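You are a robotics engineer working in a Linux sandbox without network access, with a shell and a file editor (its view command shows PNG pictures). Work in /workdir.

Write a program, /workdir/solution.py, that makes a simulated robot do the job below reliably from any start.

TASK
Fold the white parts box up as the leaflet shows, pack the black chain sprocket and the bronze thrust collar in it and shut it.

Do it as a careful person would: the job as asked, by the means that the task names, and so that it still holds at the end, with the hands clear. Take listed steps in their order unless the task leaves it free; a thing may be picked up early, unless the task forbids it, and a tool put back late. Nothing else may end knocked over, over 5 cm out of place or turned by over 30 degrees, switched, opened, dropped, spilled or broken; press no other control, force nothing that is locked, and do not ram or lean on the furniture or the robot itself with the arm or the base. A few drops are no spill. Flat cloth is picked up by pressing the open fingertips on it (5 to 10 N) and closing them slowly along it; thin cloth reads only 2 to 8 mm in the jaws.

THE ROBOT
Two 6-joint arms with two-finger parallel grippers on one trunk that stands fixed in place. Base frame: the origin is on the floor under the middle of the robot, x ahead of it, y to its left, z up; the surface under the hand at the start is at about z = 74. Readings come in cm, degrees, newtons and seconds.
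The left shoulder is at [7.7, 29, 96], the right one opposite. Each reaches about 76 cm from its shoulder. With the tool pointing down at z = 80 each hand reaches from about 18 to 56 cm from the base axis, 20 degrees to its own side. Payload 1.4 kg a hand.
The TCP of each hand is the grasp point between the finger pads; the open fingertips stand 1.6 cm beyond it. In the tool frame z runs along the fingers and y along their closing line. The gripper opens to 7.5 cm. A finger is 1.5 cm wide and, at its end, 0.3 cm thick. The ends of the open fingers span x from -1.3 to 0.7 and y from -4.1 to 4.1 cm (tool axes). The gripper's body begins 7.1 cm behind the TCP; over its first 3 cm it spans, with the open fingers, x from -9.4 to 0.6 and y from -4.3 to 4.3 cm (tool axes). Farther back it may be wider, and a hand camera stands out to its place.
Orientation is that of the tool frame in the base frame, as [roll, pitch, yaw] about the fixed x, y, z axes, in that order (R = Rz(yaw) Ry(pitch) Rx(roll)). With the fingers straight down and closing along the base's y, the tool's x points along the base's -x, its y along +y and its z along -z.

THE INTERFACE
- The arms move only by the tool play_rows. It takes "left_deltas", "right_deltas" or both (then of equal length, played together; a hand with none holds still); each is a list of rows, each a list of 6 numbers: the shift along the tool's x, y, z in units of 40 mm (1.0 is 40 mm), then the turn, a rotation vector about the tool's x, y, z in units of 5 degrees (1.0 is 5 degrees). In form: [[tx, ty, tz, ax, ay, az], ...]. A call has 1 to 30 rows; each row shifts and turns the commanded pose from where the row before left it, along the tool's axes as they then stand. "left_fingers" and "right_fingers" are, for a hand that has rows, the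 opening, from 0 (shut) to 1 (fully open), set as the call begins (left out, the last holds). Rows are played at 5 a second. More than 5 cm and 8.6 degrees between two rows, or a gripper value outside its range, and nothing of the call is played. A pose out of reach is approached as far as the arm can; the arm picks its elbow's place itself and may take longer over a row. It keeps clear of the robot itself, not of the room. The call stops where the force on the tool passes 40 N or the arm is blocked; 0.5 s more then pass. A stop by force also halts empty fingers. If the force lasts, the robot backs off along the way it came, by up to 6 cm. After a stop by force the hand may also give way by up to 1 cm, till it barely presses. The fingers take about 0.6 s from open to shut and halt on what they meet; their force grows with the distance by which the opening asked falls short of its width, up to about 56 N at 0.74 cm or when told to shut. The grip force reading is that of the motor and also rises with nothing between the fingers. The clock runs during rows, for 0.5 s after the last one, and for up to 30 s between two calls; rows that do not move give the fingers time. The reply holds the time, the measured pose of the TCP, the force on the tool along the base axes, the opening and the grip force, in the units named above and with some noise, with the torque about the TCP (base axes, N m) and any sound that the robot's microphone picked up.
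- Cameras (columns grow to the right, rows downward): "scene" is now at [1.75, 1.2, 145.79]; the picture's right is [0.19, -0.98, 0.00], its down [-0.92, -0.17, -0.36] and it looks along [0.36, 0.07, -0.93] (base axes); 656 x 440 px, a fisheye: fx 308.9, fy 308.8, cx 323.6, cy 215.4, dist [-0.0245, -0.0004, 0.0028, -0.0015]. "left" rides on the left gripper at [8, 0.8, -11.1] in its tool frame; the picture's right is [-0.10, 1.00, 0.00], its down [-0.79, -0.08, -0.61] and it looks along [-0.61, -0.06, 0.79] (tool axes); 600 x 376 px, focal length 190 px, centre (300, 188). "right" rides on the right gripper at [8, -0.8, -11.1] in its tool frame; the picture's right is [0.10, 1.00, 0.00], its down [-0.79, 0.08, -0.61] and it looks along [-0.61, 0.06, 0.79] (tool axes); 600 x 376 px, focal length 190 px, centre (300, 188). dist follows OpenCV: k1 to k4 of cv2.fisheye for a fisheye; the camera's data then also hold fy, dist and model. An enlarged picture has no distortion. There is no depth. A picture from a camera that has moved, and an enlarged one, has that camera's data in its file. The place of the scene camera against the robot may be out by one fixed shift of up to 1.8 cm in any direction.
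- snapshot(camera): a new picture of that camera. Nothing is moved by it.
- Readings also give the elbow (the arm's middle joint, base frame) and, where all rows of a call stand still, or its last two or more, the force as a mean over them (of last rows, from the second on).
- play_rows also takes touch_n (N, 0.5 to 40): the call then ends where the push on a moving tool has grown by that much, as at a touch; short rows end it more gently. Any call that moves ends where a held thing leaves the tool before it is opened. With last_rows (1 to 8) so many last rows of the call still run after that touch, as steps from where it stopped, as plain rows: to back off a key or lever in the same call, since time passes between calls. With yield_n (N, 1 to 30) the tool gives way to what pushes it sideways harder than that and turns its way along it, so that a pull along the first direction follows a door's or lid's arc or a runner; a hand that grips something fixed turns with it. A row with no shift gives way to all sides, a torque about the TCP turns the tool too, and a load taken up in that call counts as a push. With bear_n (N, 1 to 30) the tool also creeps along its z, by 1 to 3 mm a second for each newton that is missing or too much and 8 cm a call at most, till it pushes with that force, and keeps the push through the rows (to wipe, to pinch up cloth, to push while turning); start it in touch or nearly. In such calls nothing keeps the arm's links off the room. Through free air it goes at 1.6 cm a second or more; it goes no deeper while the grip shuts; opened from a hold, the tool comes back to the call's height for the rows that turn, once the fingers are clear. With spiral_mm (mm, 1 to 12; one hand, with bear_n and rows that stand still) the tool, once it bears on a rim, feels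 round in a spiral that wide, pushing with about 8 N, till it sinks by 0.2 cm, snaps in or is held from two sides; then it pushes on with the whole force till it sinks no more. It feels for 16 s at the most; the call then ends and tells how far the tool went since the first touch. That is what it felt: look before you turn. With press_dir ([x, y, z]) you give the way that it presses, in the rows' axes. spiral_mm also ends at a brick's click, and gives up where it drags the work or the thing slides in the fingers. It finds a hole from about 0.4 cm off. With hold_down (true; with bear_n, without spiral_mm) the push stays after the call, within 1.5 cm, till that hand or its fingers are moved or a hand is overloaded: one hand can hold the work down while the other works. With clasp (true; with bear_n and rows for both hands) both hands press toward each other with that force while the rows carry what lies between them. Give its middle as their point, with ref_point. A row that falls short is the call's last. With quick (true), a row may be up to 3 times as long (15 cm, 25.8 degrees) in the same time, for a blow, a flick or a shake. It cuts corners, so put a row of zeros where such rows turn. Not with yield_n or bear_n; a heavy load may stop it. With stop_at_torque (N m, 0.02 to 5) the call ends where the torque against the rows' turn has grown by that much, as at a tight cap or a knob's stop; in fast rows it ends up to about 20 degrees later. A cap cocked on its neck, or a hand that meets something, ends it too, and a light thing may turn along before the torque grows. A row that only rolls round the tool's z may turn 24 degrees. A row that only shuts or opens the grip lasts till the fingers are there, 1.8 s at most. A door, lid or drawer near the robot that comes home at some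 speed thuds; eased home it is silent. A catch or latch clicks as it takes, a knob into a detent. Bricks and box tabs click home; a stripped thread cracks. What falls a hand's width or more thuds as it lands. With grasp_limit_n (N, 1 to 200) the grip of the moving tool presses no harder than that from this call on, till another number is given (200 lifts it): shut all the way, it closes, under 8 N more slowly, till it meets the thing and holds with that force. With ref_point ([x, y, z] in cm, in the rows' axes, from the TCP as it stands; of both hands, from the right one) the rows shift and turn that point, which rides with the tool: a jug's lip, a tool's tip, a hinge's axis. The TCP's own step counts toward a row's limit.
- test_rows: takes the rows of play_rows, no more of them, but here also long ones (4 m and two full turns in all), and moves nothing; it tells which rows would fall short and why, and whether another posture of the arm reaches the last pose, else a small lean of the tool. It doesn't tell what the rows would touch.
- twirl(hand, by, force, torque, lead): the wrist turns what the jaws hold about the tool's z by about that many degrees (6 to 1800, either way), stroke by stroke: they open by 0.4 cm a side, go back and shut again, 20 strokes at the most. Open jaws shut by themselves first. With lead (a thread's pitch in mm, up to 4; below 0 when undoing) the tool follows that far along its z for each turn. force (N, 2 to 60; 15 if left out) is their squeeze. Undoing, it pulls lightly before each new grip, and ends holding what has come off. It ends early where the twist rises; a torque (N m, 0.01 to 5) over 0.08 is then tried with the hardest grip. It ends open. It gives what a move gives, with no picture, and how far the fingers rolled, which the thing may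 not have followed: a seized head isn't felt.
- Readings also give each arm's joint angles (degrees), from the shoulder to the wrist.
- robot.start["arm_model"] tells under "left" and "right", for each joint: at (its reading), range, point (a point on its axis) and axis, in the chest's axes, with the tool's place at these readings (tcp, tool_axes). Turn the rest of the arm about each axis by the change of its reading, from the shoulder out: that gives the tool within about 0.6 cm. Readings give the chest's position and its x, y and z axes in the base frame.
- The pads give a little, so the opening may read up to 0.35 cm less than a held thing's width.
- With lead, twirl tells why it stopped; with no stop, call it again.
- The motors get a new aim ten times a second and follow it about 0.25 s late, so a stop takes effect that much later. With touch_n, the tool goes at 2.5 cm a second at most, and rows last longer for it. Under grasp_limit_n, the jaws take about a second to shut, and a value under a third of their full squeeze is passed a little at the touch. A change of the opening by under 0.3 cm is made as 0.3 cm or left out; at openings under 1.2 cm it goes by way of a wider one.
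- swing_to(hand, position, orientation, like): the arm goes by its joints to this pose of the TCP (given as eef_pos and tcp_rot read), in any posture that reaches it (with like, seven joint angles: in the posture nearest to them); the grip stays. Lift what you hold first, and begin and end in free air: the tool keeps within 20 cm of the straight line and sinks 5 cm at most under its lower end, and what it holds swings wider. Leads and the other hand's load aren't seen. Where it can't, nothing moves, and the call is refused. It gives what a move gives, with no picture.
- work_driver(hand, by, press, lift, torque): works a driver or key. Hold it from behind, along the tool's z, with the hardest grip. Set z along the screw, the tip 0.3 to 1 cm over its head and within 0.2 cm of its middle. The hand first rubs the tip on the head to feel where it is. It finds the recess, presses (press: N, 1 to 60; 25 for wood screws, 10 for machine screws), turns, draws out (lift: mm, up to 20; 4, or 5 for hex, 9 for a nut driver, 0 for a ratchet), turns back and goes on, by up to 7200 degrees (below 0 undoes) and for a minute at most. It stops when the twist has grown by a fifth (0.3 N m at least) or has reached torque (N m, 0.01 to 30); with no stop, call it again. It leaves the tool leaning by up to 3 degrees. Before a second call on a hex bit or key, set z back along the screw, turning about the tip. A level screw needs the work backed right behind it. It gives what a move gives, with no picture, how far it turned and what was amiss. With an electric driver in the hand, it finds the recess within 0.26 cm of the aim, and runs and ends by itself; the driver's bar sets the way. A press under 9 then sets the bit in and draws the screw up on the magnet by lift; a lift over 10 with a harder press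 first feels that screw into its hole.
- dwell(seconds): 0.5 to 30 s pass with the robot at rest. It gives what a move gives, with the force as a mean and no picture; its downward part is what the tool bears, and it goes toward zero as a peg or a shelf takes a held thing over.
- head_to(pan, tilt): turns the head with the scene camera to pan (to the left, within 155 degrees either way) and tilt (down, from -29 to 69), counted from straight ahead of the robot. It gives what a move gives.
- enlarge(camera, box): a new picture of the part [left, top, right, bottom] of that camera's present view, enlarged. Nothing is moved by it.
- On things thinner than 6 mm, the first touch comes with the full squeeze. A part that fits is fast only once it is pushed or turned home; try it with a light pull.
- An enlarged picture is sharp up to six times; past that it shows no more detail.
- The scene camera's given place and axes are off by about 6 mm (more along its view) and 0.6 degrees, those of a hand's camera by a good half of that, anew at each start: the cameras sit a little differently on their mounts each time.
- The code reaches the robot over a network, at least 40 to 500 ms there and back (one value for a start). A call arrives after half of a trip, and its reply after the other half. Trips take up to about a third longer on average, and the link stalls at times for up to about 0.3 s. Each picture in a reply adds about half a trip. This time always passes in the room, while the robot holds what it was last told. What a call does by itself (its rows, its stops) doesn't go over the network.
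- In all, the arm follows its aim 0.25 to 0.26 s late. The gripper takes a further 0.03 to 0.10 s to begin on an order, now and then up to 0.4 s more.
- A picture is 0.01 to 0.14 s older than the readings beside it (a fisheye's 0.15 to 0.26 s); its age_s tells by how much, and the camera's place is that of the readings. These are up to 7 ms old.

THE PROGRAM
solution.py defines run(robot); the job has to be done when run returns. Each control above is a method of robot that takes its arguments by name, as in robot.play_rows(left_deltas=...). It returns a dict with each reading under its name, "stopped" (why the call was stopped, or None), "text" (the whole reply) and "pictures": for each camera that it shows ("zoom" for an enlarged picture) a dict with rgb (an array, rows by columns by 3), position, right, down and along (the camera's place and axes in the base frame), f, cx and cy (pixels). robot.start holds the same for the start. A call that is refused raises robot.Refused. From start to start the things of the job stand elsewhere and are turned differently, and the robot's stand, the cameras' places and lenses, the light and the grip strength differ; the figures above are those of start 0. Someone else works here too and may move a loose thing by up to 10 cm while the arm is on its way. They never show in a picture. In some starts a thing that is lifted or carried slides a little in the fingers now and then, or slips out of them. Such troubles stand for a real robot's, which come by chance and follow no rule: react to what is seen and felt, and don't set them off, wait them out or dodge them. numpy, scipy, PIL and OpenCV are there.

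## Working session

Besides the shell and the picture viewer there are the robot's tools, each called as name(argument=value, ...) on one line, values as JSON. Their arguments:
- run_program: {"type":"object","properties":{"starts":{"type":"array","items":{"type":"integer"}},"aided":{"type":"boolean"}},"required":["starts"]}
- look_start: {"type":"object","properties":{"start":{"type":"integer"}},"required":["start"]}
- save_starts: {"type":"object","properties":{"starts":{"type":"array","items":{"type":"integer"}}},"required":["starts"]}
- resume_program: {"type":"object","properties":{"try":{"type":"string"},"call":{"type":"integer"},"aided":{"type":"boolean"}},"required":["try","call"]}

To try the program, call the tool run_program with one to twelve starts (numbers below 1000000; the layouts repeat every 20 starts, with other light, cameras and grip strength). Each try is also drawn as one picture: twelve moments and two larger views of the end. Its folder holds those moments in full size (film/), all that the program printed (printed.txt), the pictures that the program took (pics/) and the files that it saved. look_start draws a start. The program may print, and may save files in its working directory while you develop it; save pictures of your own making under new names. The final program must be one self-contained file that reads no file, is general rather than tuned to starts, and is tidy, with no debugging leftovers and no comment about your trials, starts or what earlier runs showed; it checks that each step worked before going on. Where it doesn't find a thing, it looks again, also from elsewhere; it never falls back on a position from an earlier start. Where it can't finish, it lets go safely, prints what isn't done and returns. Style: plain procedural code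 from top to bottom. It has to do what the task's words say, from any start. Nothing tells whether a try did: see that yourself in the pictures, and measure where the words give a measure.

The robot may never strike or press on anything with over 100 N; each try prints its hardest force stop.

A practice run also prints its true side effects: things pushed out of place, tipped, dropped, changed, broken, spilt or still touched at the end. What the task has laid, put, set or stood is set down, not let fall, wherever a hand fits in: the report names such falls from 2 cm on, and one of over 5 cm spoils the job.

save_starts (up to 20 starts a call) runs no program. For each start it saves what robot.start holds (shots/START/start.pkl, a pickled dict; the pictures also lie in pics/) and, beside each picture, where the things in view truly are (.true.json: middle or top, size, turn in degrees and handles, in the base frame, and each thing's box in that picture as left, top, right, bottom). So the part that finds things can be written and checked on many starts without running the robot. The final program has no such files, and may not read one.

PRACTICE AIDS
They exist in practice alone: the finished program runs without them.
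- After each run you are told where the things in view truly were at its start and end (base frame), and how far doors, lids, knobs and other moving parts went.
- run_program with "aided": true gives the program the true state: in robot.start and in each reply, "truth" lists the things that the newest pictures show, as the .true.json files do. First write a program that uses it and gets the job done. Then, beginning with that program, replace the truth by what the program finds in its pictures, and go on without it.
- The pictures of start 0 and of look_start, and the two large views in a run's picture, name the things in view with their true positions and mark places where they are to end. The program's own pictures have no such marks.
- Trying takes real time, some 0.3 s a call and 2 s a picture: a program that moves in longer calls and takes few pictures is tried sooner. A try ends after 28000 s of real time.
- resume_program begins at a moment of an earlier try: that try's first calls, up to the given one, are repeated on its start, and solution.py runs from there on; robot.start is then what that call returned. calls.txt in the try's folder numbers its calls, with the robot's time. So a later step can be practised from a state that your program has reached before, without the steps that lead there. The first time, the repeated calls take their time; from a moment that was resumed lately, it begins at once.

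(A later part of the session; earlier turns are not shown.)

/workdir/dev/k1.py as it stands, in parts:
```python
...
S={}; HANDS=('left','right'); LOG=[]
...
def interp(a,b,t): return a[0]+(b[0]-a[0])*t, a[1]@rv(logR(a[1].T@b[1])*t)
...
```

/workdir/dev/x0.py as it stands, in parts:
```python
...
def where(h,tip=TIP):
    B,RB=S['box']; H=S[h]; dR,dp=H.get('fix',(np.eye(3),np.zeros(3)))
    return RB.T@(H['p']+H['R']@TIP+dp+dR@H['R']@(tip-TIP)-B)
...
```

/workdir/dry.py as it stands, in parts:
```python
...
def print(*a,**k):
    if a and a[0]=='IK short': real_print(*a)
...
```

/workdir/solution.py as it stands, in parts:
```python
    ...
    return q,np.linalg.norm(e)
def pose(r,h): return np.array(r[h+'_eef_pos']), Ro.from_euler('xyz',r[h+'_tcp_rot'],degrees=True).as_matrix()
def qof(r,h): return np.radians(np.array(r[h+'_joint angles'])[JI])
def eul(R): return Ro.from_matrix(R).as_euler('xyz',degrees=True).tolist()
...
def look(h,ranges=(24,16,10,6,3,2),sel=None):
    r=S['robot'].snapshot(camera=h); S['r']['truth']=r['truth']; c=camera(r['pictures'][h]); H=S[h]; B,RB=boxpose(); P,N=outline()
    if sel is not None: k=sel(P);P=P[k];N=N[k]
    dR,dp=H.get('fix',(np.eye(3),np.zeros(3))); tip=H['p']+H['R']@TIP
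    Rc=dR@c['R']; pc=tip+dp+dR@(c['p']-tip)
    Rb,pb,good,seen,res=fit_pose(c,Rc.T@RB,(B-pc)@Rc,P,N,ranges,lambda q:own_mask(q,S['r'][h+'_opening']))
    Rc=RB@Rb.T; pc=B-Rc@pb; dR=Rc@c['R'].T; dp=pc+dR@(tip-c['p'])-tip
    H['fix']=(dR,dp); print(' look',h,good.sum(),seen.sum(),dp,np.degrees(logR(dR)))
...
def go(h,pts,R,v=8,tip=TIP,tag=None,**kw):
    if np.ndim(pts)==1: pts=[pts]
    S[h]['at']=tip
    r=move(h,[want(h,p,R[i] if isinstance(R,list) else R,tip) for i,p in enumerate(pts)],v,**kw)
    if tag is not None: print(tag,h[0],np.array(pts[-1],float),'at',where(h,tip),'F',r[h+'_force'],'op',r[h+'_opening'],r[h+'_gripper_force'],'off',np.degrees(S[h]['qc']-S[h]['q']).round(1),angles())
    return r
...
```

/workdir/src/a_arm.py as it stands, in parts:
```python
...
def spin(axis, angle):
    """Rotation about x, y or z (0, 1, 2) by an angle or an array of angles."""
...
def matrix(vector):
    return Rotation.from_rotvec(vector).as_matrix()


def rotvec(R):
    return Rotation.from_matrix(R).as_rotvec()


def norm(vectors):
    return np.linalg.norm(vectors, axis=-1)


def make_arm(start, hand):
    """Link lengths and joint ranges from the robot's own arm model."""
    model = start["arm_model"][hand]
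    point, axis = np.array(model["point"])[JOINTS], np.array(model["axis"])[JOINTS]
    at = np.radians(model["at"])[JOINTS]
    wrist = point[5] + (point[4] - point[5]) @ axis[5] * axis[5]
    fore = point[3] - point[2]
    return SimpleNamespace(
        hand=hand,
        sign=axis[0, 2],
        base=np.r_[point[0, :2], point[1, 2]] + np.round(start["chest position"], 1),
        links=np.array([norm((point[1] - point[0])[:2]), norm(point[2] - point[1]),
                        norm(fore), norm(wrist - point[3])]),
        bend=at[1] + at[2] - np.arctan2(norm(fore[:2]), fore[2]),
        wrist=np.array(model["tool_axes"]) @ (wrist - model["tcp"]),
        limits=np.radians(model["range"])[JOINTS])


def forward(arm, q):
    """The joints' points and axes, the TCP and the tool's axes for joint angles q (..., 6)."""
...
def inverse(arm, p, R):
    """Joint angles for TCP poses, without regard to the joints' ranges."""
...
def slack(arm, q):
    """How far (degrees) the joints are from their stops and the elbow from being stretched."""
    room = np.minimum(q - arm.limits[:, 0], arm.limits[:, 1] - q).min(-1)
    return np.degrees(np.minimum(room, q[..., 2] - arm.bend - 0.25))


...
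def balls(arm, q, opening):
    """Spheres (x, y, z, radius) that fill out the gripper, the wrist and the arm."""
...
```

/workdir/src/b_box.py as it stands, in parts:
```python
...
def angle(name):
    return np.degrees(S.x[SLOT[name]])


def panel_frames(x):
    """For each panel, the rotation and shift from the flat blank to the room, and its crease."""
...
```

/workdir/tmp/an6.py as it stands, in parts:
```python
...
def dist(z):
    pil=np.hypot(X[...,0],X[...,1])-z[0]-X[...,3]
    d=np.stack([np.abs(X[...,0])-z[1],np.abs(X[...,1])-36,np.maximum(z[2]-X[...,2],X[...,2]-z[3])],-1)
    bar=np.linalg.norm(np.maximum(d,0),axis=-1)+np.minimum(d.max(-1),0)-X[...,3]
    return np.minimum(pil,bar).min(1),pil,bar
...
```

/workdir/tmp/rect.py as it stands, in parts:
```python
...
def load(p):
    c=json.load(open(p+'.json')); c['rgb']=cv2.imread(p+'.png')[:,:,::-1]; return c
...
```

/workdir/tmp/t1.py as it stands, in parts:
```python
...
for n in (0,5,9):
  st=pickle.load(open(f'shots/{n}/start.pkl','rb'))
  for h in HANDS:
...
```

```bash
cd /workdir; cat > src/d_vision.py <<'E'


# ---------------------------------------------------------------- seeing the box

def make_view(name, picture):
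    """A picture, its camera's data and the state of the arms as it was taken."""
    return SimpleNamespace(
        name=name, rgb=picture["rgb"], dist=picture.get("dist"),
        white=cv2.GaussianBlur(picture["rgb"][:, :, 2].astype(np.float32), (0, 0), 0.6),
        f=np.array([picture["f"], picture.get("fy", picture["f"])]),
        centre=np.array([picture["cx"], picture["cy"]]) - 0.5,
        p=np.array(picture["position"], float),
        R=Rotation.from_matrix(np.array([picture[k] for k in ("right", "down", "along")]).T).as_matrix(),
        arms={arm.hand: (arm.q, arm.sent - arm.q, arm.opening) for arm in S.arms.values()})


def link_angles(arm, q, pull, x):
    """Where the links truly are when the motors read q and are pulled that far further."""
    return q + x[MOUNT[arm.hand]][:6] + sag(arm, q) - BACKLASH * np.clip(pull, -0.03, 0.03)


def turning(axes, pivots):
    """Twists (turn, then shift of the origin) of rotations about these lines."""
    return np.c_[axes, np.cross(pivots, axes)]


def shifting(axes):
    return np.c_[0 * axes, axes]


def camera_pose(view, x):
    """The camera's true place and axes, and how each entry of the estimate would move it."""
    twists, mount = np.zeros((len(x), 6)), x[MOUNT[view.name]][-6:]
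    if view.name == "scene":
        eye, axes, frame = view.p + mount[:3], matrix(mount[3:]) @ view.R, np.eye(3)
        twists[PLAY] = np.r_[shifting(frame) * 5, turning(frame, eye) * 0.05]
    else:
        arm, (q, pull, _) = S.arms[view.name], view.arms[view.name]
        _, _, p, R = forward(arm, q)
        points, joint_axes, tcp, frame = forward(arm, link_angles(arm, q, pull, x) + x[PLAY])
        eye = tcp + frame @ ((view.p - p) @ R + mount[:3])
        axes = frame @ matrix(mount[3:]) @ R.T @ view.R
        twists[PLAY] = twists[MOUNT[view.name]][:6] = turning(joint_axes, points)
    twists[MOUNT[view.name]][-6:] = np.r_[shifting(frame.T), turning(frame.T, eye)]
    return eye, axes, twists


def project(view, eye, axes, points):
    x, y, z = np.moveaxis((points - eye) @ axes, -1, 0)
    if view.dist is None:
        scale = 1 / np.maximum(z, 0.1)
    else:
        r = np.maximum(np.hypot(x, y), 1e-9)
        t = np.arctan2(r, z)
        scale = t * np.polyval([*view.dist[::-1], 1], t * t) / r
    return np.stack([x * scale, y * scale], -1) * view.f + view.centre


def sample(image, pixels):
    return map_coordinates(image, [pixels[..., 1], pixels[..., 0]], order=1, mode="nearest")


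def in_plain_view(view, x, eye, points, pixels):
    """Which points lie in the picture and are hidden by neither arm."""
    height, width = view.white.shape
    free = np.all((pixels > 4) & (pixels < [width - 5, height - 5]), -1)
    rays = (points - eye) / norm(points - eye)[..., None]
    for hand, (q, pull, opening) in view.arms.items():
        if hand == view.name:
            rows, across = pixels[..., 1], abs(pixels[..., 0] - 300)
            free &= (rows < 150) | (across > np.interp(rows, *FINGERS_IN_PICTURE) + 9 * opening)
        else:
            centres, radii = balls(S.arms[hand], link_angles(S.arms[hand], q, pull, x), opening)
            along = np.clip(rays @ (centres - eye).T, 0, norm(points - eye)[..., None])
            free &= np.all(norm(centres - eye) ** 2 - along ** 2 > (radii + 0.8) ** 2, -1)
    return free


FINGERS_IN_PICTURE = ([150, 200, 240, 275, 376], [12, 38, 70, 125, 135])  # row, half width when shut


def panels_on_rays(frames, eye, points, owners, margin):
    """Whether another panel lies before, or behind, each point as seen from the eye."""
    before, behind = np.zeros((2, len(points)), bool)
    for k, (R, t) in enumerate(zip(*frames[:2])):
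        start, rays = (eye - t) @ R, (points - eye) @ R
        reach = -start[2] / np.where(abs(rays[:, 2]) < 1e-6, 1e-6, rays[:, 2])
        outline = np.array(PANELS[NAMES[k]][3])
        sides = np.roll(outline, -1, axis=0) - outline
        outward = sides[:, ::-1] * [1, -1] / norm(sides)[:, None]
        beyond = (start + rays * reach[:, None])[:, :2] @ outward.T - (outline * outward).sum(1)
        hit = (beyond.max(1) < margin) & (owners != k) & (reach > 0)
        before |= hit & (reach < 1)
        behind |= hit & (reach >= 1)
    return before, behind


def edges_in_view(view, x):
    """The rims of the white faces that should stand out against something darker."""
    frames, (eye, axes, twists) = panel_frames(x), camera_pose(view, x)
    R = frames[0][EDGE_PANEL]
    points = np.einsum("nij,nj->ni", R, EDGE) + frames[1][EDGE_PANEL]
    outward = np.einsum("nij,nj->ni", R, EDGE_OUT)
    distance = norm(eye - points)
    to_eye = (eye - points) / distance[:, None]
    facing = (to_eye * R[:, :, 2]).sum(1)
    face = R[:, :, 2] * np.sign(facing)[:, None]
    points = points + HALF_CARD * face
    pixels = project(view, eye, axes, points)
    slopes = np.stack([project(view, eye, axes, points + 0.01 * e) - pixels for e in np.eye(3)], -1) * 100
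    along = np.einsum("nij,nj->ni", slopes, np.cross(face, outward))
    across = along[:, ::-1] * [1, -1] / (norm(along)[:, None] + 1e-9)
    across *= np.sign(np.einsum("ni,nij,nj->n", across, slopes, outward))[:, None]
    gradient = np.einsum("ni,nij->nj", across, slopes)
    cut_width = -2 * HALF_CARD * (gradient * face).sum(1)
    outside = points + 2.5 * gradient / (norm(gradient)[:, None] ** 2 + 1e-9)
    hidden = panels_on_rays(frames, eye, points, EDGE_PANEL, 0.15)[0]
    covered, backed = panels_on_rays(frames, eye, outside, EDGE_PANEL, 0.15)
    seen = (abs(facing) > 0.15) & ~hidden & ~covered & (~backed | (cut_width > 1.2))
    seen &= in_plain_view(view, x, eye, points, pixels) & ((points - eye) @ axes[:, 2] > 2)
    box = np.zeros_like(twists)
    box[:2], box[2:17] = shifting(np.eye(3)[:2]), turning(*frames[2:])
    wrench = np.c_[np.cross(points, gradient), gradient]
    jacobian = wrench @ (box - twists).T
    jacobian[:, CREASES] *= MOVES[EDGE_PANEL, 1:]
    return SimpleNamespace(seen=seen, points=points, outward=outward, pixels=pixels, across=across,
                           jacobian=jacobian)


def find_steps(view, pixels, across, reach):
    """The offset and height of the best step from white to dark within reach of each pixel."""
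    half = max(2, int(reach / 2))
    offsets = np.arange(-2 * reach - half, 2 * reach + half + 1) * 0.5
    profiles = sample(view.white, pixels[:, None] + across[:, None] * offsets[:, None])
    kernel = np.r_[np.ones(half), 0, -np.ones(half)] / half
    steps = np.lib.stride_tricks.sliding_window_view(profiles, len(kernel), axis=1) @ kernel
    offsets = offsets[half:-half]
    best = np.clip((steps * (1 - 0.3 * (offsets / reach) ** 2)).argmax(1), 1, len(offsets) - 2)
    low, peak, high = (steps[np.arange(len(best)), best + k] for k in (-1, 0, 1))
    return offsets[best] + np.clip(0.25 * (low - high) / np.minimum(low - 2 * peak + high, -1e-6), -0.5, 0.5), peak


def fit(view, x, prior, covariance, reaches):
    """Moves the estimate x until the edges lie on the picture's. Also tells which of them do."""
    trust = np.linalg.inv(covariance)
    for reach in reaches:
        edges = edges_in_view(view, x)
        offset, height = find_steps(view, edges.pixels, edges.across, reach)
        found = edges.seen & (height > 8)
        J, change = edges.jacobian, np.zeros(len(x))
        for scale in np.maximum(0.5, reach * 0.5 * 0.7 ** np.arange(5)):
            weight = 0.15 * found / (1 + ((offset - J @ change) / scale) ** 2) ** 2 / scale ** 2
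            information = (J.T * weight) @ J + trust
            change = np.linalg.solve(information, (J.T * weight) @ offset + trust @ (prior - x))
        x = x + change
    return x, np.linalg.inv(information), edges.seen, found & (abs(offset - J @ change) < 1)


def start_estimate(x, y, yaw):
    hand = np.r_[np.radians([2, 2, 2, 2.5, 2.5, 2.5]), [0.3] * 3, np.radians([0.4] * 3)]
    S.x = np.r_[x, y, yaw, np.zeros(50)]
    S.cov = np.diag(np.r_[2, 2, 0.05, [0.002] * 14, hand, hand, [1.2] * 3, [0.012] * 3, [1] * 6] ** 2)


def loosen(slots, spread):
    """Makes the estimate that much less sure of these entries."""
    S.cov[slots, slots] += np.diag(np.broadcast_to(np.square(spread), np.shape(S.x[slots])))


def forget_play():
    S.x[PLAY] = S.cov[PLAY] = S.cov[:, PLAY] = 0
    loosen(PLAY, np.radians([0.1, 0.1, 0.1, 0.25, 0.25, 0.25]))
E
cat > dev/dbg0.py <<'E'
import pickle, time, json
np.set_printoptions(precision=2, suppress=True, linewidth=200)
def overlay(view,x,good=None,k=2):
    e=edges_in_view(view,x); im=cv2.resize(view.rgb[:,:,::-1],None,fx=k,fy=k,interpolation=cv2.INTER_CUBIC)
    for i in np.where(e.seen)[0]:
        cv2.circle(im,tuple(((e.pixels[i]+0.5)*k*4-2).round().astype(int).tolist()),5,(0,200,0) if good is None or good[i] else (0,0,255),-1,shift=2)
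    return im
E
cat > tmp/t2.py <<'E'
for f in ('src/a_arm','src/b_box','src/d_vision','dev/dbg0'): exec(open(f+'.py').read())
BACKLASH=np.array([.42,.08,.04,.03,.13,.07])
for run in ('024_start6','024_start1'):
    m,ch,L=pickle.load(open(f'runs/{run}/log.pkl','rb')); st={'arm_model':m,'chest position':ch}
    S.arms={h:make_arm(st,h) for h in HANDS}
    for A in S.arms.values(): A.q=A.sent=inverse(A,np.array([30,-35*A.sign,97.]),np.diag([-1.,1,-1])); A.opening=7.5
    park={h:S.arms[h].q for h in HANDS}
    B,RB=L[0][4:6]; yaw=np.arctan2(RB[1,0],RB[0,0]); start_estimate(B[0]+0.7,B[1]-0.8,yaw+0.02)
    for i,(h,q,qc,pic,B,RB) in enumerate(L):
        for g in HANDS: S.arms[g].q=S.arms[g].sent=park[g]
        A=S.arms[h]; A.q=q; A.sent=qc; A.opening=0
        v=make_view(h,pic); forget_play(); t=time.time()
        tip=lambda x:(lambda f:spin(2,-x[2])@(f[2]+f[3]@[0,0,1.6]-[x[0],x[1],74]))(forward(A,link_angles(A,q,qc-q,x)+x[PLAY]))
        t0=tip(S.x)
        x,cov,seen,good=fit(v,S.x,S.x,S.cov,(24,16,10,6,3,2)); S.x,S.cov=x,cov
        if i%22<6 or i%22>18:print(h,seen.sum(),good.sum(),'box',x[:2]-B[:2],np.degrees(x[2]-yaw).round(2),'tip innov',tip(x)-t0,np.degrees(x[MOUNT[h]][:6]),np.degrees(x[PLAY]),round(time.time()-t,2))
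        if i in(0,5): cv2.imwrite(f'tmp/m{i>0:d}.png',overlay(v,x,good))
cv2.imwrite('tmp/a.png',np.vstack([cv2.imread(f'tmp/m{i}.png') for i in (0,1)]))
E
python3 tmp/t2.py
```

```text
left 147 147 box [ 0.05 -0.05] -0.73 tip innov [ 0.91 -0.92  1.12] [-0.77 -1.39 -0.71  0.55 -1.31  1.41] [-0.   -0.   -0.    0.01 -0.01  0.01] 0.16
left 87 86 box [ 0.05 -0.19] -0.46 tip innov [-0.16  0.01 -0.37] [-0.69 -1.01 -0.25 -0.28 -1.47  1.68] [ 0.03  0.02  0.02  0.01 -0.   -0.04] 0.07
left 131 131 box [ 0.06 -0.31] -0.35 tip innov [ 0.08  0.17 -0.  ] [-0.73 -1.15 -0.   -0.51 -1.39  1.78] [-0.    0.01 -0.   -0.1   0.12  0.02] 0.07
left 134 134 box [ 0.11 -0.34] -0.34 tip innov [-0.06 -0.02  0.  ] [-0.68 -1.03 -0.2  -0.35 -1.37  1.74] [ 0.04 -0.01  0.    0.05  0.03 -0.1 ] 0.06
left 160 160 box [ 0.09 -0.36] -0.19 tip innov [-0.09 -0.16 -0.01] [-0.61 -1.12  0.02 -0.53 -1.45  1.9 ] [ 0.03 -0.    0.01  0.05 -0.29 -0.09] 0.07
left 211 211 box [ 0.18 -0.38] -0.37 tip innov [-0.06 -0.01  0.11] [-0.64 -1.06 -0.18 -0.39 -1.67  1.71] [-0.07 -0.03  0.    0.07 -0.1   0.01] 0.06
left 126 126 box [ 0.03 -0.25] -0.22 tip innov [ 0.02 -0.06  0.02] [-0.71 -1.36  0.43 -0.53 -1.46  1.65] [ 0.03 -0.02 -0.01 -0.03 -0.08  0.05] 0.06
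left 82 64 box [ 0.02 -0.26] -0.22 tip innov [-0.01  0.08 -0.01] [-0.69 -1.35  0.43 -0.54 -1.45  1.67] [-0.03  0.02  0.02  0.05  0.15  0.06] 0.06
left 128 128 box [ 0.02 -0.27] -0.22 tip innov [0.02 0.01 0.06] [-0.7  -1.36  0.4  -0.51 -1.46  1.67] [-0.02 -0.07 -0.03  0.05  0.02  0.09] 0.06
right 202 97 box [0.36 0.16] 0.51 tip innov [ 0.22 -0.3   1.19] [ 0.46 -0.98 -0.22 -0.88  1.2  -1.41] [ 0.   -0.   -0.   -0.01  0.01 -0.01] 0.06
right 205 205 box [0.35 0.15] 0.49 tip innov [-0.12  0.03  0.16] [ 0.56 -1.2  -0.38 -0.29  1.25 -1.3 ] [-0.    0.    0.01  0.05 -0.01  0.05] 0.06
right 137 136 box [0.3  0.09] 0.39 tip innov [ 0.05 -0.03 -0.15] [ 0.58 -1.16 -0.24 -0.44  1.39 -1.18] [-0.05  0.01  0.01  0.02  0.13  0.06] 0.06
right 240 148 box [0.26 0.04] 0.3 tip innov [-0.01  0.01 -0.05] [ 0.54 -1.21  0.04 -0.73  1.31 -1.17] [ 0.02  0.01  0.02 -0.04 -0.01 -0.08] 0.06
right 181 174 box [0.27 0.05] 0.32 tip innov [ 0.02 -0.02 -0.04] [ 0.53 -1.23  0.12 -0.86  1.31 -1.08] [-0.02  0.02  0.01 -0.03  0.1   0.24] 0.06
right 136 133 box [0.24 0.02] 0.25 tip innov [ 0.02 -0.24  0.03] [ 0.46 -1.51  0.47 -0.99  1.4  -1.04] [-0.04  0.02  0.05  0.11  0.19  0.03] 0.06
right 143 122 box [0.2 0. ] 0.17 tip innov [ 0.06 -0.12 -0.12] [ 0.45 -1.53  0.55 -1.16  1.46 -0.95] [-0.06  0.08  0.04  0.02  0.26  0.01] 0.06
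right 215 146 box [0.21 0.02] 0.18 tip innov [0.01 0.07 0.11] [ 0.47 -1.49  0.47 -1.1   1.45 -0.94] [-0.   -0.09 -0.06  0.02 -0.17  0.04] 0.06
right 239 128 box [0.21 0.02] 0.19 tip innov [-0.01  0.03  0.04] [ 0.47 -1.5   0.48 -1.12  1.45 -0.96] [ 0.03 -0.05 -0.01  0.   -0.08 -0.19] 0.06
left 123 123 box [-0.16 -0.14] 1.07 tip innov [ 0.5  -0.64  0.99] [ 0.09 -1.05 -0.3   1.85  0.15  0.49] [ 0.   -0.   -0.    0.02  0.    0.  ] 0.07
left 102 102 box [-0.69  0.35] -0.05 tip innov [ 0.51  0.27 -0.14] [-0.39 -0.94 -0.11  1.67  0.79 -0.98] [ 0.02  0.03  0.02  0.04  0.04 -0.1 ] 0.06
left 143 143 box [-0.99  0.34] 0.04 tip innov [-0.05 -0.13 -0.12] [-0.24 -1.6   0.87  1.39  0.68 -0.71] [-0.02  0.03  0.01 -0.03 -0.1   0.07] 0.06
left 115 115 box [-1.08  0.22] -0.08 tip innov [ 0.02  0.28 -0.03] [-0.27 -1.51  0.76  1.75  0.59 -0.87] [-0.01  0.04  0.04  0.16  0.15 -0.03] 0.06
left 196 196 box [-1.09  0.2 ] -0.18 tip innov [ 0.04 -0.02 -0.01] [-0.25 -1.53  0.8   1.65  0.56 -0.97] [-0.02 -0.03 -0.02 -0.06 -0.1  -0.02] 0.06
left 153 151 box [-1.11  0.19] -0.13 tip innov [-0.01 -0.07 -0.02] [-0.21 -1.61  0.91  1.58  0.5  -0.94] [ 0.03  0.02  0.02  0.01 -0.13 -0.19] 0.06
left 126 123 box [-1.02  0.24] -0.27 tip innov [0.02 0.05 0.01] [-0.16 -1.36  0.6   1.67  0.52 -1.03] [ 0.01 -0.02 -0.01  0.04  0.17 -0.06] 0.06
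left 140 109 box [-1.02  0.25] -0.25 tip innov [ 0.03 -0.09  0.04] [-0.16 -1.37  0.6   1.67  0.52 -1.03] [ 0.05 -0.05 -0.03 -0.02 -0.11  0.01] 0.06
left 136 131 box [-1.01  0.27] -0.21 tip innov [-0.06  0.09 -0.  ] [-0.18 -1.33  0.57  1.73  0.55 -1.02] [ 0.06  0.02  0.04  0.13  0.2  -0.22] 0.06
right 130 129 box [-0.52  1.16] 1.21 tip innov [-0.69  1.17  2.56] [ 1.97 -1.75 -0.36 -2.24  0.05 -1.7 ] [ 0.   -0.   -0.   -0.02  0.   -0.02] 0.06
right 208 130 box [-0.35  1.47] 1.71 tip innov [-0.25 -0.04 -0.08] [ 1.94 -1.53 -0.18 -3.12 -0.64 -2.31] [ 0.04  0.02  0.01 -0.01 -0.11 -0.05] 0.06
right 182 88 box [-0.31  1.54] 1.81 tip innov [-0.09  0.05 -0.06] [ 2.05 -1.46 -0.13 -3.31 -0.63 -2.32] [ 0.01  0.01  0.   -0.04  0.01  0.01] 0.06
right 177 121 box [-0.28  1.59] 1.9 tip innov [-0.02 -0.04  0.02] [ 2.1  -1.43 -0.3  -3.12 -0.54 -2.32] [-0.01  0.    0.   -0.01  0.07  0.1 ] 0.06
right 88 88 box [-0.28  1.58] 1.89 tip innov [ 0.05 -0.17 -0.06] [ 1.97 -1.54 -0.05 -3.28 -0.59 -2.35] [-0.02  0.03  0.02  0.04  0.04 -0.03] 0.06
right 217 144 box [-0.27  1.6 ] 1.92 tip innov [-0.01  0.03 -0.  ] [ 1.99 -1.48 -0.13 -3.26 -0.6  -2.39] [ 0.03  0.   -0.   -0.01 -0.02 -0.11] 0.06
right 128 128 box [-0.27  1.59] 1.94 tip innov [ 0.03 -0.05 -0.03] [ 1.99 -1.91  0.57 -3.56 -0.64 -2.39] [-0.02  0.04  0.01  0.01  0.09 -0.01] 0.06
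right 178 96 box [-0.28  1.58] 1.93 tip innov [-0.07 -0.    0.04] [ 1.99 -1.94  0.61 -3.54 -0.63 -2.37] [ 0.02 -0.03 -0.    0.11 -0.03  0.11] 0.06
right 118 94 box [-0.27  1.58] 1.94 tip innov [ 0.01 -0.07 -0.14] [ 1.98 -1.92  0.6  -3.54 -0.64 -2.4 ] [-0.03  0.11  0.05  0.03  0.01 -0.17] 0.06
```

```bash
cd /workdir; cat > src/c_motion.py <<'E'


# ---------------------------------------------------------------- moving the arms

LAG_UP = np.radians([0.52, 1.3, 0.7, 1.4, 0.9, 0.9])  # how far friction makes the joints trail
LAG_DOWN = np.radians([0.58, 1.65, 0.85, 1.55, 0.95, 0.95])
BACKLASH = np.array([0.42, 0.08, 0.04, 0.03, 0.13, 0.07])  # the links trail by this share of it again
STIFFNESS = np.array([70, 80, 80, 10, 10, 10]) * 100.0  # N cm per radian
DOWN = np.diag([-1.0, 1, -1])
TIP = np.array([0.05, 0, 1.6])  # between the fingertips, in the tool frame


def other(arm):
    return S.arms[HANDS[arm.hand == "left"]]


def read(reply):
    """Takes in the readings of a reply."""
    for hand, arm in S.arms.items():
        R = Rotation.from_euler("xyz", reply[hand + "_tcp_rot"], degrees=True).as_matrix()
        arm.q = inverse(arm, np.array(reply[hand + "_eef_pos"]), R)
        arm.opening, arm.felt = reply[hand + "_opening"], np.array(reply[hand + "_force"])
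        if reply["stopped"] or not hasattr(arm, "sent"):
            arm.sent, arm.aim, arm.lag, arm.force = arm.q, arm.q, np.zeros(6), np.zeros(3)
    return reply


def to_room(points, R):
    """Poses in the box frame as poses in the room."""
    turn = spin(2, S.x[2])
    return np.array(points, float) @ turn.T + [S.x[0], S.x[1], TABLE], turn @ R


def aims_for(arm, points, R, at=TIP):
    """The joint readings at which the tool's point `at` truly is at these poses in the room."""
    q = inverse(arm, points - R @ at, R)
    return q - S.x[MOUNT[arm.hand]][:6] - sag(arm, q)


def pose_at(arm, aim, at=TIP):
    _, _, p, R = forward(arm, link_angles(arm, aim, 0, S.x))
    return p + R @ at, R


def where(arm, at=TIP):
    """Where a point of the tool is now, in the box frame."""
    _, _, p, R = forward(arm, link_angles(arm, arm.q, arm.sent - arm.q, S.x))
    return (p + R @ at - [S.x[0], S.x[1], TABLE]) @ spin(2, S.x[2])


def straight(start, poses, speed, turn_speed):
    """A pose for each row along straight lines from start through these poses."""
    points, turns = [], []
    for (p0, R0), (p1, R1) in zip([start] + poses, poses):
        turn = rotvec(R0.T @ R1)
        count = int(max(norm(p1 - p0) / speed, np.degrees(norm(turn)) / turn_speed) * 5) + 1
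        shares = np.arange(1, count + 1)[:, None] / count
        points.append(p0 + (p1 - p0) * shares)
        turns.append(R0 @ matrix(turn * shares))
    return np.concatenate(points), np.concatenate(turns)


def play(arm, aims, opening=None, force=None, at=TIP, **options):
    """Runs the joints through these aims, leading them by their lag and by the force to be given."""
    start_force = arm.force
    arm.force = start_force if force is None else spin(2, S.x[2]) @ force
    rows, (_, _, p0, R0) = [], forward(arm, arm.sent)
    for k, aim in enumerate(aims):
        points, axes, p, R = forward(arm, aim)
        push = start_force + (arm.force - start_force) * (k + 1) / len(aims)
        give = np.cross(axes, p + R @ at - points) @ push / STIFFNESS
        arm.lag = np.clip(arm.lag + 12 * (aim - arm.aim), -LAG_DOWN, LAG_UP)
        arm.aim, arm.sent = aim, np.clip(aim + arm.lag * (1 + BACKLASH) + give, *arm.limits.T)
        for p1, R1 in zip(*straight((p0, R0), [forward(arm, arm.sent)[2:]], 24, 42)):
            rows.append(np.r_[(p1 - p0) @ R0 / 4, np.degrees(rotvec(R0.T @ R1)) / 5].tolist())
            p0, R0 = p1, R1
    if opening is not None:
        options[arm.hand + "_fingers"] = float(np.clip(opening / OPEN, 0, 1))
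    for k in range(0, len(rows), 30):
        reply = read(S.robot.play_rows(**{arm.hand + "_deltas": rows[k:k + 30]}, **options))
        if reply["stopped"]:
            return False
    return True


def move(arm, poses, at=TIP, speed=8, turn_speed=30, rows=0, **options):
    """Takes the tool's point `at` through poses of the box frame, in at least so many rows."""
    way = straight(pose_at(arm, arm.aim, at), [to_room(*pose) for pose in poses], speed, turn_speed)
    aims = list(aims_for(arm, *way, at))
    return play(arm, aims + aims[-1:] * max(1, rows - len(aims)), at=at, **options)


def swing(arm, aim):
    """Goes there by the robot's own means, which also sets the commanded pose anew."""
    _, _, p, R = forward(arm, aim)
    read(S.robot.swing_to(hand=arm.hand, position=p.tolist(), like=np.insert(np.degrees(aim), 2, 0).tolist(),
                          orientation=Rotation.from_matrix(R).as_euler("xyz", degrees=True).tolist()))
    arm.sent, arm.aim, arm.force = aim, arm.q, np.zeros(3)
    arm.lag = np.clip(aim - arm.q, -LAG_DOWN, LAG_UP)


def glide(arm, aim, **options):
    """Goes there through free air, all joints turning evenly."""
    distance = norm(forward(arm, aim)[2] - forward(arm, arm.aim)[2])
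    count = int(max(distance / 4, np.degrees(abs(aim - arm.aim).max()) / 7)) + 1
    return play(arm, list(np.linspace(arm.aim, aim, count + 1)[1:]) + [aim], force=np.zeros(3), **options)


def pointing(heading, lean=0, towards=0):
    """The tool pointing down, its camera towards heading, its top leaning that way (degrees)."""
    axis = spin(2, np.radians(towards))[:, 1]
    return matrix(axis * np.radians(lean)) @ spin(2, np.radians(heading + 180)) @ DOWN
E
cat > dev/dbg1.py <<'E'
LOG=[]
_read=read
def read(reply):
    if 'truth' in reply: S.truth={t['name']:t for t in reply['truth']}
    for l in reply['text'].split('\n'):
        if not l.startswith(('left_','right_','chest','head','time_s','left joints','right joints','stops so far')): print('  >>',l[:200])
    S.time=reply['time_s']
    if 'out of reach' in reply['text']: raise RuntimeError('short')
    return _read(reply)
TN={'front':'front wall','top':'wall top','inner':'inner wall','back':'back wall','lid':'lid','flap':'lid flap'}
for s,a in ((-1,'left'),(1,'right')):
    TN['side',s]=a+' side'; TN['wing',s]=a+' lid wing'; TN['ear',s,-1]=a+' front ear'; TN['ear',s,1]=a+' back ear'
def short(n): return n if isinstance(n,str) else n[0][0]+''.join('-+'[k>0] for k in n[1:])
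def true_x():
    x=S.x.copy(); T=getattr(S,'truth',{}); b=T.get('white parts box')
    if b: x[:3]=b['centre'][0],b['centre'][1],np.radians(b['yaw'])
    for n,t in TN.items():
        if 'white parts box '+t in T: x[SLOT[n]]=np.radians(T['white parts box '+t]['now'])
    return x
def state():
    T=getattr(S,'truth',{}); b=T.get('white parts box')
    return ' '.join(f"{short(n)}={T['white parts box '+t]['now']:.0f}" for n,t in TN.items() if 'white parts box '+t in T and abs(T['white parts box '+t]['now'])>1.5)+(f" B{b['centre']},{b['yaw']:.0f},{b['tilt']}" if b else '')
def say(tag,arm=None,at=TIP):
    print(f'{S.time:.0f}',tag,*(() if arm is None else (arm.hand[0],where(arm,at),'aim',(pose_at(arm,arm.aim,at)[0]-[S.x[0],S.x[1],TABLE])@spin(2,S.x[2]),'F',arm.felt.round(),'op',arm.opening)),state())
def savelog(): pickle.dump((S.arms,LOG),open('log.pkl','wb'))
def alook(arm,reaches=(8,5,3,2),pin=False,quiet=False):
    r=S.robot.snapshot(camera=arm.hand); S.truth={t['name']:t for t in r['truth']}; v=make_view(arm.hand,r['pictures'][arm.hand]); xt=true_x()
    if not pin:
        if abs(xt-S.x)[:2].max()>0.4 or abs(xt-S.x)[2]>0.03: S.x[:3]=xt[:3]
        S.x[CREASES]=xt[CREASES]; loosen(POSE,[.3,.3,.02]); loosen(CREASES,0.02)
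    forget_play(); x0=S.x.copy(); w=where(arm)
    LOG.append((v,x0,S.cov.copy(),xt))
    S.x,S.cov,seen,good=fit(v,S.x,S.x,S.cov,reaches); d=S.x-xt
    if not quiet: print('  look',arm.hand[0],good.sum(),seen.sum(),'dpose',d[:2],np.degrees(d[2]).round(1),'tip',where(arm)-w,{short(n):round(np.degrees(d[SLOT[n]]),1) for n in NAMES[1:] if abs(d[SLOT[n]])>0.025})
def park(arm): return inverse(arm,np.array([30,-35*arm.sign,97.]),DOWN)
def aim_box(arm,p,R,at=TIP): return aims_for(arm,*to_room(p,R),at)
def zoom(cen=(0,0,3),size=110):
    if not hasattr(S,'scene'): S.scene=make_view('scene',S.robot.snapshot(camera='scene')['pictures']['scene'])
    q=project(S.scene,S.scene.p,S.scene.R,to_room(cen,np.eye(3))[0])
    r=S.robot.enlarge(camera='scene',box=[int(q[0]-size/2),int(q[1]-size/2),int(q[0]+size/2),int(q[1]+size/2)])
    S.truth={t['name']:t for t in r['truth']}
def begin(robot,hands=HANDS):
    S.robot=robot; S.arms={h:make_arm(robot.start,h) for h in HANDS}; read(robot.start); start_estimate(0,0,0)
    for arm in S.arms.values(): swing(arm,park(arm))
    read(robot.head_to(pan=10,tilt=62)); r=robot.snapshot(camera='scene'); S.scene=make_view('scene',r['pictures']['scene']); S.truth={t['name']:t for t in r['truth']}
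    S.x=true_x(); S.cov[POSE,POSE]=np.diag([.03,.03,.004])**2
    for h in hands:
        arm=S.arms[h]; s=-arm.sign
        for k,(p,R) in enumerate([([-4,4*s,12],pointing(180)),([-2,8*s,9],pointing(180-s*70,15,0)),([0,-2*s,9],pointing(180+s*40,20,90*s)),([-4,6*s,6],pointing(180-s*90,20,180))]):
            glide(arm,aim_box(arm,p,R),opening=OPEN); alook(arm,(24,16,10,6,3,2),pin=True,quiet=k in(1,2))
        print('lag',np.degrees(arm.sent-arm.q),np.degrees(arm.lag))
        glide(arm,park(arm))
E
cat > b.sh <<'E'
#!/bin/bash
# dev build: all parts + debugging aids + stdin
cd /workdir; cat src/[a-y]_*.py dev/dbg0.py dev/dbg1.py - > solution.py
E
cat > dry.py <<'E'
import sys,json,pickle
src=open('solution.py').read(); exec(src)
n=int(sys.argv[1]); st=pickle.load(open(f'shots/{n}/start.pkl','rb'))
T={}
for c in ['scene','left','right']:
    for t in json.load(open(f'shots/{n}/pics/000_{c}.true.json'))['things']: T[t['name']]=t
def body_gap(c,r):
    d=np.c_[c[:,0]-16.2,c[:,2]-86.0]; return (norm(np.maximum(d,0))+np.minimum(d.max(1),0)-r).min()
class Mock:
    Refused=RuntimeError
    def __init__(s):
        s.start=dict(st,truth=list(T.values()),text=''); s.A={h:make_arm(st,h) for h in HANDS}; s.q={h:np.radians(st[h+'_joint angles'])[JOINTS] for h in HANDS}; s.op={h:7.5 for h in HANDS}; s.t=0
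    def rep(s,**k):
        r=dict(text='',stopped=None,truth=list(T.values()),pictures=dict(st['pictures'],zoom=st['pictures']['scene']),time_s=s.t)
        for h in HANDS:
            _,_,p,R=forward(s.A[h],s.q[h])
            r.update({h+'_eef_pos':p,h+'_tcp_rot':Rotation.from_matrix(R).as_euler('xyz',degrees=True),h+'_force':[0,0,0],h+'_opening':max(s.op[h],0.2),h+'_gripper_force':0})
        return r
    def swing_to(s,hand,position,orientation,like=None):
        s.q[hand]=np.radians(like)[JOINTS]; return s.rep()
    def __getattr__(s,n): return lambda **k: s.rep()
M=Mock()
def play(arm,aims,opening=None,force=None,at=TIP,**o):
    if opening is not None: M.op[arm.hand]=opening
    Q=np.array(aims); c,r=balls(arm,Q,M.op[arm.hand]); c2,r2=balls(other(arm),other(arm).aim,M.op[other(arm).hand])
    w=[(norm(c[:,:,None]-c2)-r[:,None]-r2).min(),min(body_gap(k,r) for k in c),slack(arm,Q).min(),(c[:,2:,2]-r[2:]).min()-TABLE]
    if w[0]<5 or w[1]<1 or w[2]<2 or w[3]<0:
        import traceback; ln=[(f.name,f.lineno-src[:src.rindex('def '+f.name+'(')].count('\n')) for f in traceback.extract_stack()[1:-1] if f.name not in('<module>','move','glide') and 'def '+f.name+'(' in src]
        real_print('TIGHT',ln,arm.hand,'arms/body/joint/table',np.round(w,1),np.degrees(Q[slack(arm,Q).argmin()]).round())
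    arm.aim=arm.sent=M.q[arm.hand]=Q[-1]; M.t+=0.2*len(Q)+0.5; read(M.rep()); return True
real_print=print
def print(*a,**k): pass
def alook(*a,**k): pass
def zoom(*a,**k): pass
def savelog(): pass
run(M); real_print('dry ok',M.t)
E
cat > src/e_fold.py <<'E'


# ---------------------------------------------------------------- folding flaps that lie on the table

def crease_work(arm, name, heading, along=0):
    """The plane across a crease that an arm works in, its camera to one side along the crease."""
    _, at, out, outline = PANELS[name]
    out = np.array([*out, 0.0])
    origin = np.array([*at, HALF_CARD]) + abs(out[[1, 0, 2]]) * along
    return SimpleNamespace(arm=arm, name=name, heading=heading, origin=origin, out=out,
                           length=((np.array(outline) - at) @ out[:2]).max(),
                           outward=np.sign(pointing(heading)[:, 1] @ out))


def in_plane(work, out, up, lean):
    """The pose that far out from the crease and up from it, the tool leaning inwards."""
    inwards = np.degrees(np.arctan2(-work.out[1], -work.out[0]))
    return work.origin + work.out * out + [0, 0, up], pointing(work.heading, lean, inwards)


def on_flap(work, radius, degrees, lean):
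    return in_plane(work, radius * np.cos(np.radians(degrees)), radius * np.sin(np.radians(degrees)), lean)


def outer_tip(work, opening):
    return TIP + [0, work.outward * opening / 2, 0]
E
cat > tmp/x1.py <<'E'
def lift(w,top=35):
    arm=w.arm; inner=lambda op:outer_tip(w,-op); d=OPEN-w.length-0.9; gap=w.length+d
    glide(arm,aim_box(arm,*in_plane(w,-d,5,-3),inner(OPEN)),opening=OPEN); alook(arm)
    move(arm,[in_plane(w,-d,1.2,-3)],inner(OPEN)); say('above',arm,inner(OPEN))
    P=lambda a:in_plane(w,-d,0.15,a)
    move(arm,[P(-3)],inner(OPEN),speed=3,force=[0,0,-6],rows=3)
    move(arm,[P(-3)],inner(gap+.2),speed=3,force=[0,0,-20],rows=3,opening=gap+.2)
    move(arm,[P(-3)],inner(gap-.1),rows=5,opening=0,grasp_limit_n=10); say('squeeze',arm,inner(arm.opening))
    move(arm,[P(top)],inner(gap-.2),turn_speed=20); say('lifted',arm,inner(arm.opening))
    move(arm,[P(top)],inner(OPEN),opening=OPEN,force=[0,0,-5],rows=3,grasp_limit_n=200)
    move(arm,[in_plane(w,-d,4,top/2)],inner(OPEN),force=[0,0,0]); say('free',arm,inner(OPEN))
def pinch(w,lean,op=4):
    arm=w.arm; a=np.radians(angle(w.name)); l=np.radians(lean); ex,ez=w.length*np.cos(a),w.length*np.sin(a)-0.15
    depth=min(3.2,(ez-0.1)/np.cos(l)); tx,tz=ex+depth*np.sin(l),ez-depth*np.cos(l)
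    move(arm,[in_plane(w,tx+1.5,ez+1.5,lean)],outer_tip(w,op),opening=op); alook(arm)
    move(arm,[in_plane(w,tx+1.5,tz,lean),in_plane(w,tx-0.1,tz,lean)],outer_tip(w,op),speed=4); say('under',arm,outer_tip(w,op))
    w.r=w.length-depth
    move(arm,[on_flap(w,w.r,90+lean,lean)],opening=0,rows=6,speed=3,grasp_limit_n=20); say('pinched %.1f'%depth,arm)
def bend(w,a0,a1,hold=0):
    arm=w.arm
    move(arm,[on_flap(w,w.r-0.1,a,a-90) for a in np.linspace(a0,a1,int(abs(a1-a0)/5.5)+2)[1:]],opening=0,grasp_limit_n=40); say('bent %d'%a1,arm)
    if hold: read(S.robot.dwell(seconds=hold))
def unbend(w,a1,a2):
    arm=w.arm
    move(arm,[on_flap(w,w.r-0.1,a,a-90) for a in np.linspace(a1,a2,int(abs(a1-a2)/5.5)+2)[1:]]); say('back %d'%a2,arm)
    move(arm,[on_flap(w,w.r,a2,a2-90)],opening=4,rows=3,grasp_limit_n=200)
    move(arm,[on_flap(w,w.length+2,a2,a2-90)]); say('free',arm); alook(arm)
def run(robot):
    begin(robot,['left']); arm=S.arms['left']
    w=crease_work(arm,('side',1),90)
    lift(w,40); alook(arm)
    pinch(w,-25); bend(w,65,90); unbend(w,90,65)
    pinch(w,-20); bend(w,70,110); unbend(w,110,70)
    pinch(w,-20); bend(w,70,110,20); unbend(w,110,70)
    pinch(w,-15); bend(w,75,130); unbend(w,130,85)
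    pinch(w,-5); bend(w,85,142); zoom(); unbend(w,142,95)
    savelog()
E
./b.sh < tmp/x1.py; python3 dry.py 19
```

```text
TIGHT [('run', 5), ('pinch', 4)] left arms/body/joint/table [ 25.4   7.2 -14.7   3.9] [ 32.  85.  14. 103.  78. -64.]
TIGHT [('run', 5), ('pinch', 5)] left arms/body/joint/table [ 28.7   7.1 -14.5   2.8] [ 32.  85.  14. 103.  78. -64.]
TIGHT [('run', 5), ('pinch', 7)] left arms/body/joint/table [ 28.    7.1 -17.7   4.1] [ 34.  81.  14. 106.  78. -63.]
TIGHT [('run', 5), ('bend', 3)] left arms/body/joint/table [ 25.4   7.7 -16.6   7.9] [ 34.  81.  14. 105.  78. -62.]
TIGHT [('run', 5), ('unbend', 3)] left arms/body/joint/table [ 25.8   7.7 -17.6   7.6] [ 34.  82.  14. 106.  78. -63.]
TIGHT [('run', 5), ('unbend', 4)] left arms/body/joint/table [ 28.    7.7 -17.7   6.9] [ 34.  81.  14. 106.  78. -63.]
TIGHT [('run', 5), ('unbend', 5)] left arms/body/joint/table [ 28.1   7.7 -19.3   7.3] [ 33.  80.  14. 107.  78. -63.]
TIGHT [('run', 6), ('pinch', 4)] left arms/body/joint/table [ 28.4   7.3 -17.5   4.1] [ 33.  81.  14. 106.  78. -63.]
TIGHT [('run', 6), ('pinch', 5)] left arms/body/joint/table [ 27.9   7.2 -14.3   3. ] [ 33.  84.  14.  98.  80. -62.]
TIGHT [('run', 6), ('pinch', 7)] left arms/body/joint/table [ 27.2   7.2 -14.3   4.2] [ 34.  85.  14.  98.  80. -61.]
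TIGHT [('run', 6), ('bend', 3)] left arms/body/joint/table [25.3  8.7 -5.2  8. ] [ 36.  74.  25.  93.  82. -59.]
TIGHT [('run', 6), ('unbend', 3)] left arms/body/joint/table [ 25.3   7.8 -14.3   8.1] [ 35.  80.  14. 102.  80. -61.]
TIGHT [('run', 6), ('unbend', 4)] left arms/body/joint/table [ 27.1   7.9 -14.3   7.5] [ 35.  80.  14. 102.  80. -61.]
TIGHT [('run', 6), ('unbend', 5)] left arms/body/joint/table [ 27.4   8.  -16.    8.3] [ 35.  79.  14. 104.  80. -61.]
TIGHT [('run', 7), ('pinch', 4)] left arms/body/joint/table [ 27.7   7.3 -14.9   4.1] [ 34.  80.  14. 103.  80. -61.]
TIGHT [('run', 7), ('pinch', 5)] left arms/body/joint/table [ 27.9   7.2 -14.3   3. ] [ 33.  84.  14.  98.  80. -62.]
TIGHT [('run', 7), ('pinch', 7)] left arms/body/joint/table [ 27.2   7.2 -14.3   4.2] [ 34.  85.  14.  98.  80. -61.]
TIGHT [('run', 7), ('bend', 3)] left arms/body/joint/table [25.3  8.7 -5.2  8. ] [ 36.  74.  25.  93.  82. -59.]
TIGHT [('run', 7), ('unbend', 3)] left arms/body/joint/table [ 25.3   7.8 -14.3   8.1] [ 35.  80.  14. 102.  80. -61.]
TIGHT [('run', 7), ('unbend', 4)] left arms/body/joint/table [ 27.1   7.9 -14.3   7.5] [ 35.  80.  14. 102.  80. -61.]
TIGHT [('run', 7), ('unbend', 5)] left arms/body/joint/table [ 27.4   8.  -16.    8.3] [ 35.  79.  14. 104.  80. -61.]
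TIGHT [('run', 8), ('pinch', 4)] left arms/body/joint/table [ 27.6   7.4 -14.3   4.4] [ 34.  79.  14. 102.  80. -61.]
TIGHT [('run', 8), ('pinch', 5)] left arms/body/joint/table [ 27.1   7.2 -14.3   3.2] [ 34.  84.  14.  94.  83. -61.]
TIGHT [('run', 8), ('pinch', 7)] left arms/body/joint/table [26.3  7.7 -9.4  4.3] [ 35.  82.  19.  91.  82. -60.]
dry ok 97.19999999999999
```

```bash
cd /workdir; cat > tmp/t3.py <<'E'
for f in ('src/a_arm','src/b_box','src/c_motion','src/d_vision','dev/dbg0'): exec(open(f+'.py').read())
st=pickle.load(open('shots/0/start.pkl','rb')); A=make_arm(st,'left')
L=np.arange(-70,71,2.)
print('rows: radius; cols: lean direction rel. radial; entries: lean range for heading=dir+90 | dir-90')
for rho in (18,22,26,30,34,38,42,46,50,54):
    s=f'{rho:3d} '
    for psi in (0,30,45,60,75,90):
        for hd in (90,-90):
            R=np.array([pointing(psi+hd,l,psi) for l in L]); p=np.array([6+rho,30,77.])-R@TIP
            ok=slack(A,inverse(A,p,R))>5
            s+=f'{L[ok].min():4.0f}{L[ok].max():4.0f} ' if ok.any() else '    -    '
        s+='|'
    print(s)
E
python3 tmp/t3.py
```

```text
rows: radius; cols: lean direction rel. radial; entries: lean range for heading=dir+90 | dir-90
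 18  -16  58  -16  58 | -70  60  -12  62 | -70  62   20  68 | -70  68   40  70 | -70  70  -70  70 | -70  70  -70  70 |
 22  -24  50  -24  50 | -70  52  -12  54 | -70  56   26  60 | -70  62   46  68 | -70  68   58  70 | -70  70  -70  70 |
 26  -32  44  -32  44 | -70  46   -8  48 | -70  50   32  54 | -70  56   52  62 | -70  64   64  70 | -70  70     -    |
 30  -44  36  -44  36 | -70  38   -2  42 | -70  42   38  48 | -70  50   56  56 | -70  58   66  66 | -70  70     -    |
 34  -56  30  -56  30 | -70  32    2  36 | -70  36   40  42 | -70  42     -    | -70  52     -    | -66  66     -    |
 38  -58  24  -58  24 | -70  26  -62  30 | -70  28     -    | -70  34     -    | -70  46     -    | -62  62     -    |
 42  -62  18  -62  18 | -70  18  -66  24 | -70  20     -    | -70  24     -    | -70  34     -    | -54  54     -    |
 46  -68  12  -68  12 | -70  10  -70  18 | -70  10     -    | -70  10     -    | -70  16     -    | -36  36     -    |
 50  -70   4  -70   4 | -70   0  -70 -54 | -70  -4     -    | -70  -8     -    | -48 -26     -    |    -        -    |
 54  -70  -4  -70  -4 | -70 -12  -70 -54 | -70 -18     -    | -70 -32     -    |    -        -    |    -        -    |
```

```bash
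cd /workdir; cat > tmp/ops1.py <<'E'
def drag(arm,goal,heading=180,v=0,F=10):
    R=pointing(heading)
    glide(arm,aim_box(arm,[0,v,8],R),opening=OPEN); alook(arm)
    move(arm,[([0,v,1.2],R)]); move(arm,[([0,v,.3],R)],force=[0,0,-F],rows=3,speed=3); say('pressed',arm)
    S.x[POSE]=goal[0],goal[1],np.radians(goal[2]); move(arm,[([0,v,.3],R)],speed=8,turn_speed=20); say('dragged',arm)
    move(arm,[([0,v,.5],R)],force=[0,0,0],rows=2); move(arm,[([0,v,8],R)]); alook(arm); say('up',arm)
def lift(w,top=35):
    arm=w.arm; inner=lambda op:outer_tip(w,-op); d=OPEN-w.length-0.9; gap=w.length+d
    glide(arm,aim_box(arm,*in_plane(w,-d,5,-3),inner(OPEN)),opening=OPEN); alook(arm)
    move(arm,[in_plane(w,-d,1.2,-3)],inner(OPEN)); say('above',arm,inner(OPEN))
    P=lambda a:in_plane(w,-d,0.15,a)
    move(arm,[P(-3)],inner(OPEN),speed=3,force=[0,0,-6],rows=3)
    move(arm,[P(-3)],inner(gap+.2),speed=3,force=[0,0,-20],rows=3,opening=gap+.2)
    move(arm,[P(-3)],inner(gap-.1),rows=5,opening=0,grasp_limit_n=10); say('squeeze',arm,inner(arm.opening))
    move(arm,[P(top)],inner(gap-.2),turn_speed=20); say('lifted',arm,inner(arm.opening))
    move(arm,[P(top)],inner(OPEN),opening=OPEN,force=[0,0,-5],rows=3,grasp_limit_n=200)
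    move(arm,[in_plane(w,-d,4,top/2)],inner(OPEN),force=[0,0,0]); say('free',arm,inner(OPEN))
def pinch(w,lean,op=4):
    arm=w.arm; a=np.radians(angle(w.name)); l=np.radians(lean); ex,ez=w.length*np.cos(a),w.length*np.sin(a)-0.15
    depth=min(3.2,(ez-0.1)/np.cos(l)); tx,tz=ex+depth*np.sin(l),ez-depth*np.cos(l)
    move(arm,[in_plane(w,ex+1,ez+1.5,lean)],outer_tip(w,op),opening=op); alook(arm)
    move(arm,[in_plane(w,tx+0.9,tz,lean),in_plane(w,tx-0.1,tz,lean)],outer_tip(w,op),speed=4); say('under',arm,outer_tip(w,op))
    w.r=w.length-depth
    move(arm,[on_flap(w,w.r,90+lean,lean)],opening=0,rows=6,speed=4,grasp_limit_n=20); say('pinched %.1f'%depth,arm)
def bend(w,a0,a1,hold=0):
    arm=w.arm
    move(arm,[on_flap(w,w.r-0.1,a,a-90) for a in np.linspace(a0,a1,int(abs(a1-a0)/5.5)+2)[1:]],opening=0,grasp_limit_n=40); say('bent %d'%a1,arm)
    if hold: read(S.robot.dwell(seconds=hold))
def unbend(w,a1,a2):
    arm=w.arm
    move(arm,[on_flap(w,w.r-0.1,a,a-90) for a in np.linspace(a1,a2,int(abs(a1-a2)/5.5)+2)[1:]]); say('back %d'%a2,arm)
    move(arm,[on_flap(w,w.r,a2,a2-90)],opening=4,rows=3,grasp_limit_n=200)
    move(arm,[on_flap(w,w.length+2,a2,a2-90)]); say('free',arm); alook(arm)
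E
cat tmp/ops1.py - <<'E' | ./b.sh
def run(robot):
    begin(robot,['left']); arm=S.arms['left']
    drag(arm,(33,22,0))
    w=crease_work(arm,('side',1),90)
    lift(w,45); alook(arm)
    pinch(w,-15); bend(w,75,90); unbend(w,90,75)
    pinch(w,-10); bend(w,80,110); unbend(w,110,80)
    pinch(w,-10); bend(w,80,110,20); unbend(w,110,80)
    pinch(w,-10); bend(w,80,130); unbend(w,130,85)
    pinch(w,-5); bend(w,85,142); zoom(); unbend(w,142,95)
    savelog()
E
python3 dry.py 0
```

```text
dry ok 97.99999999999999
```

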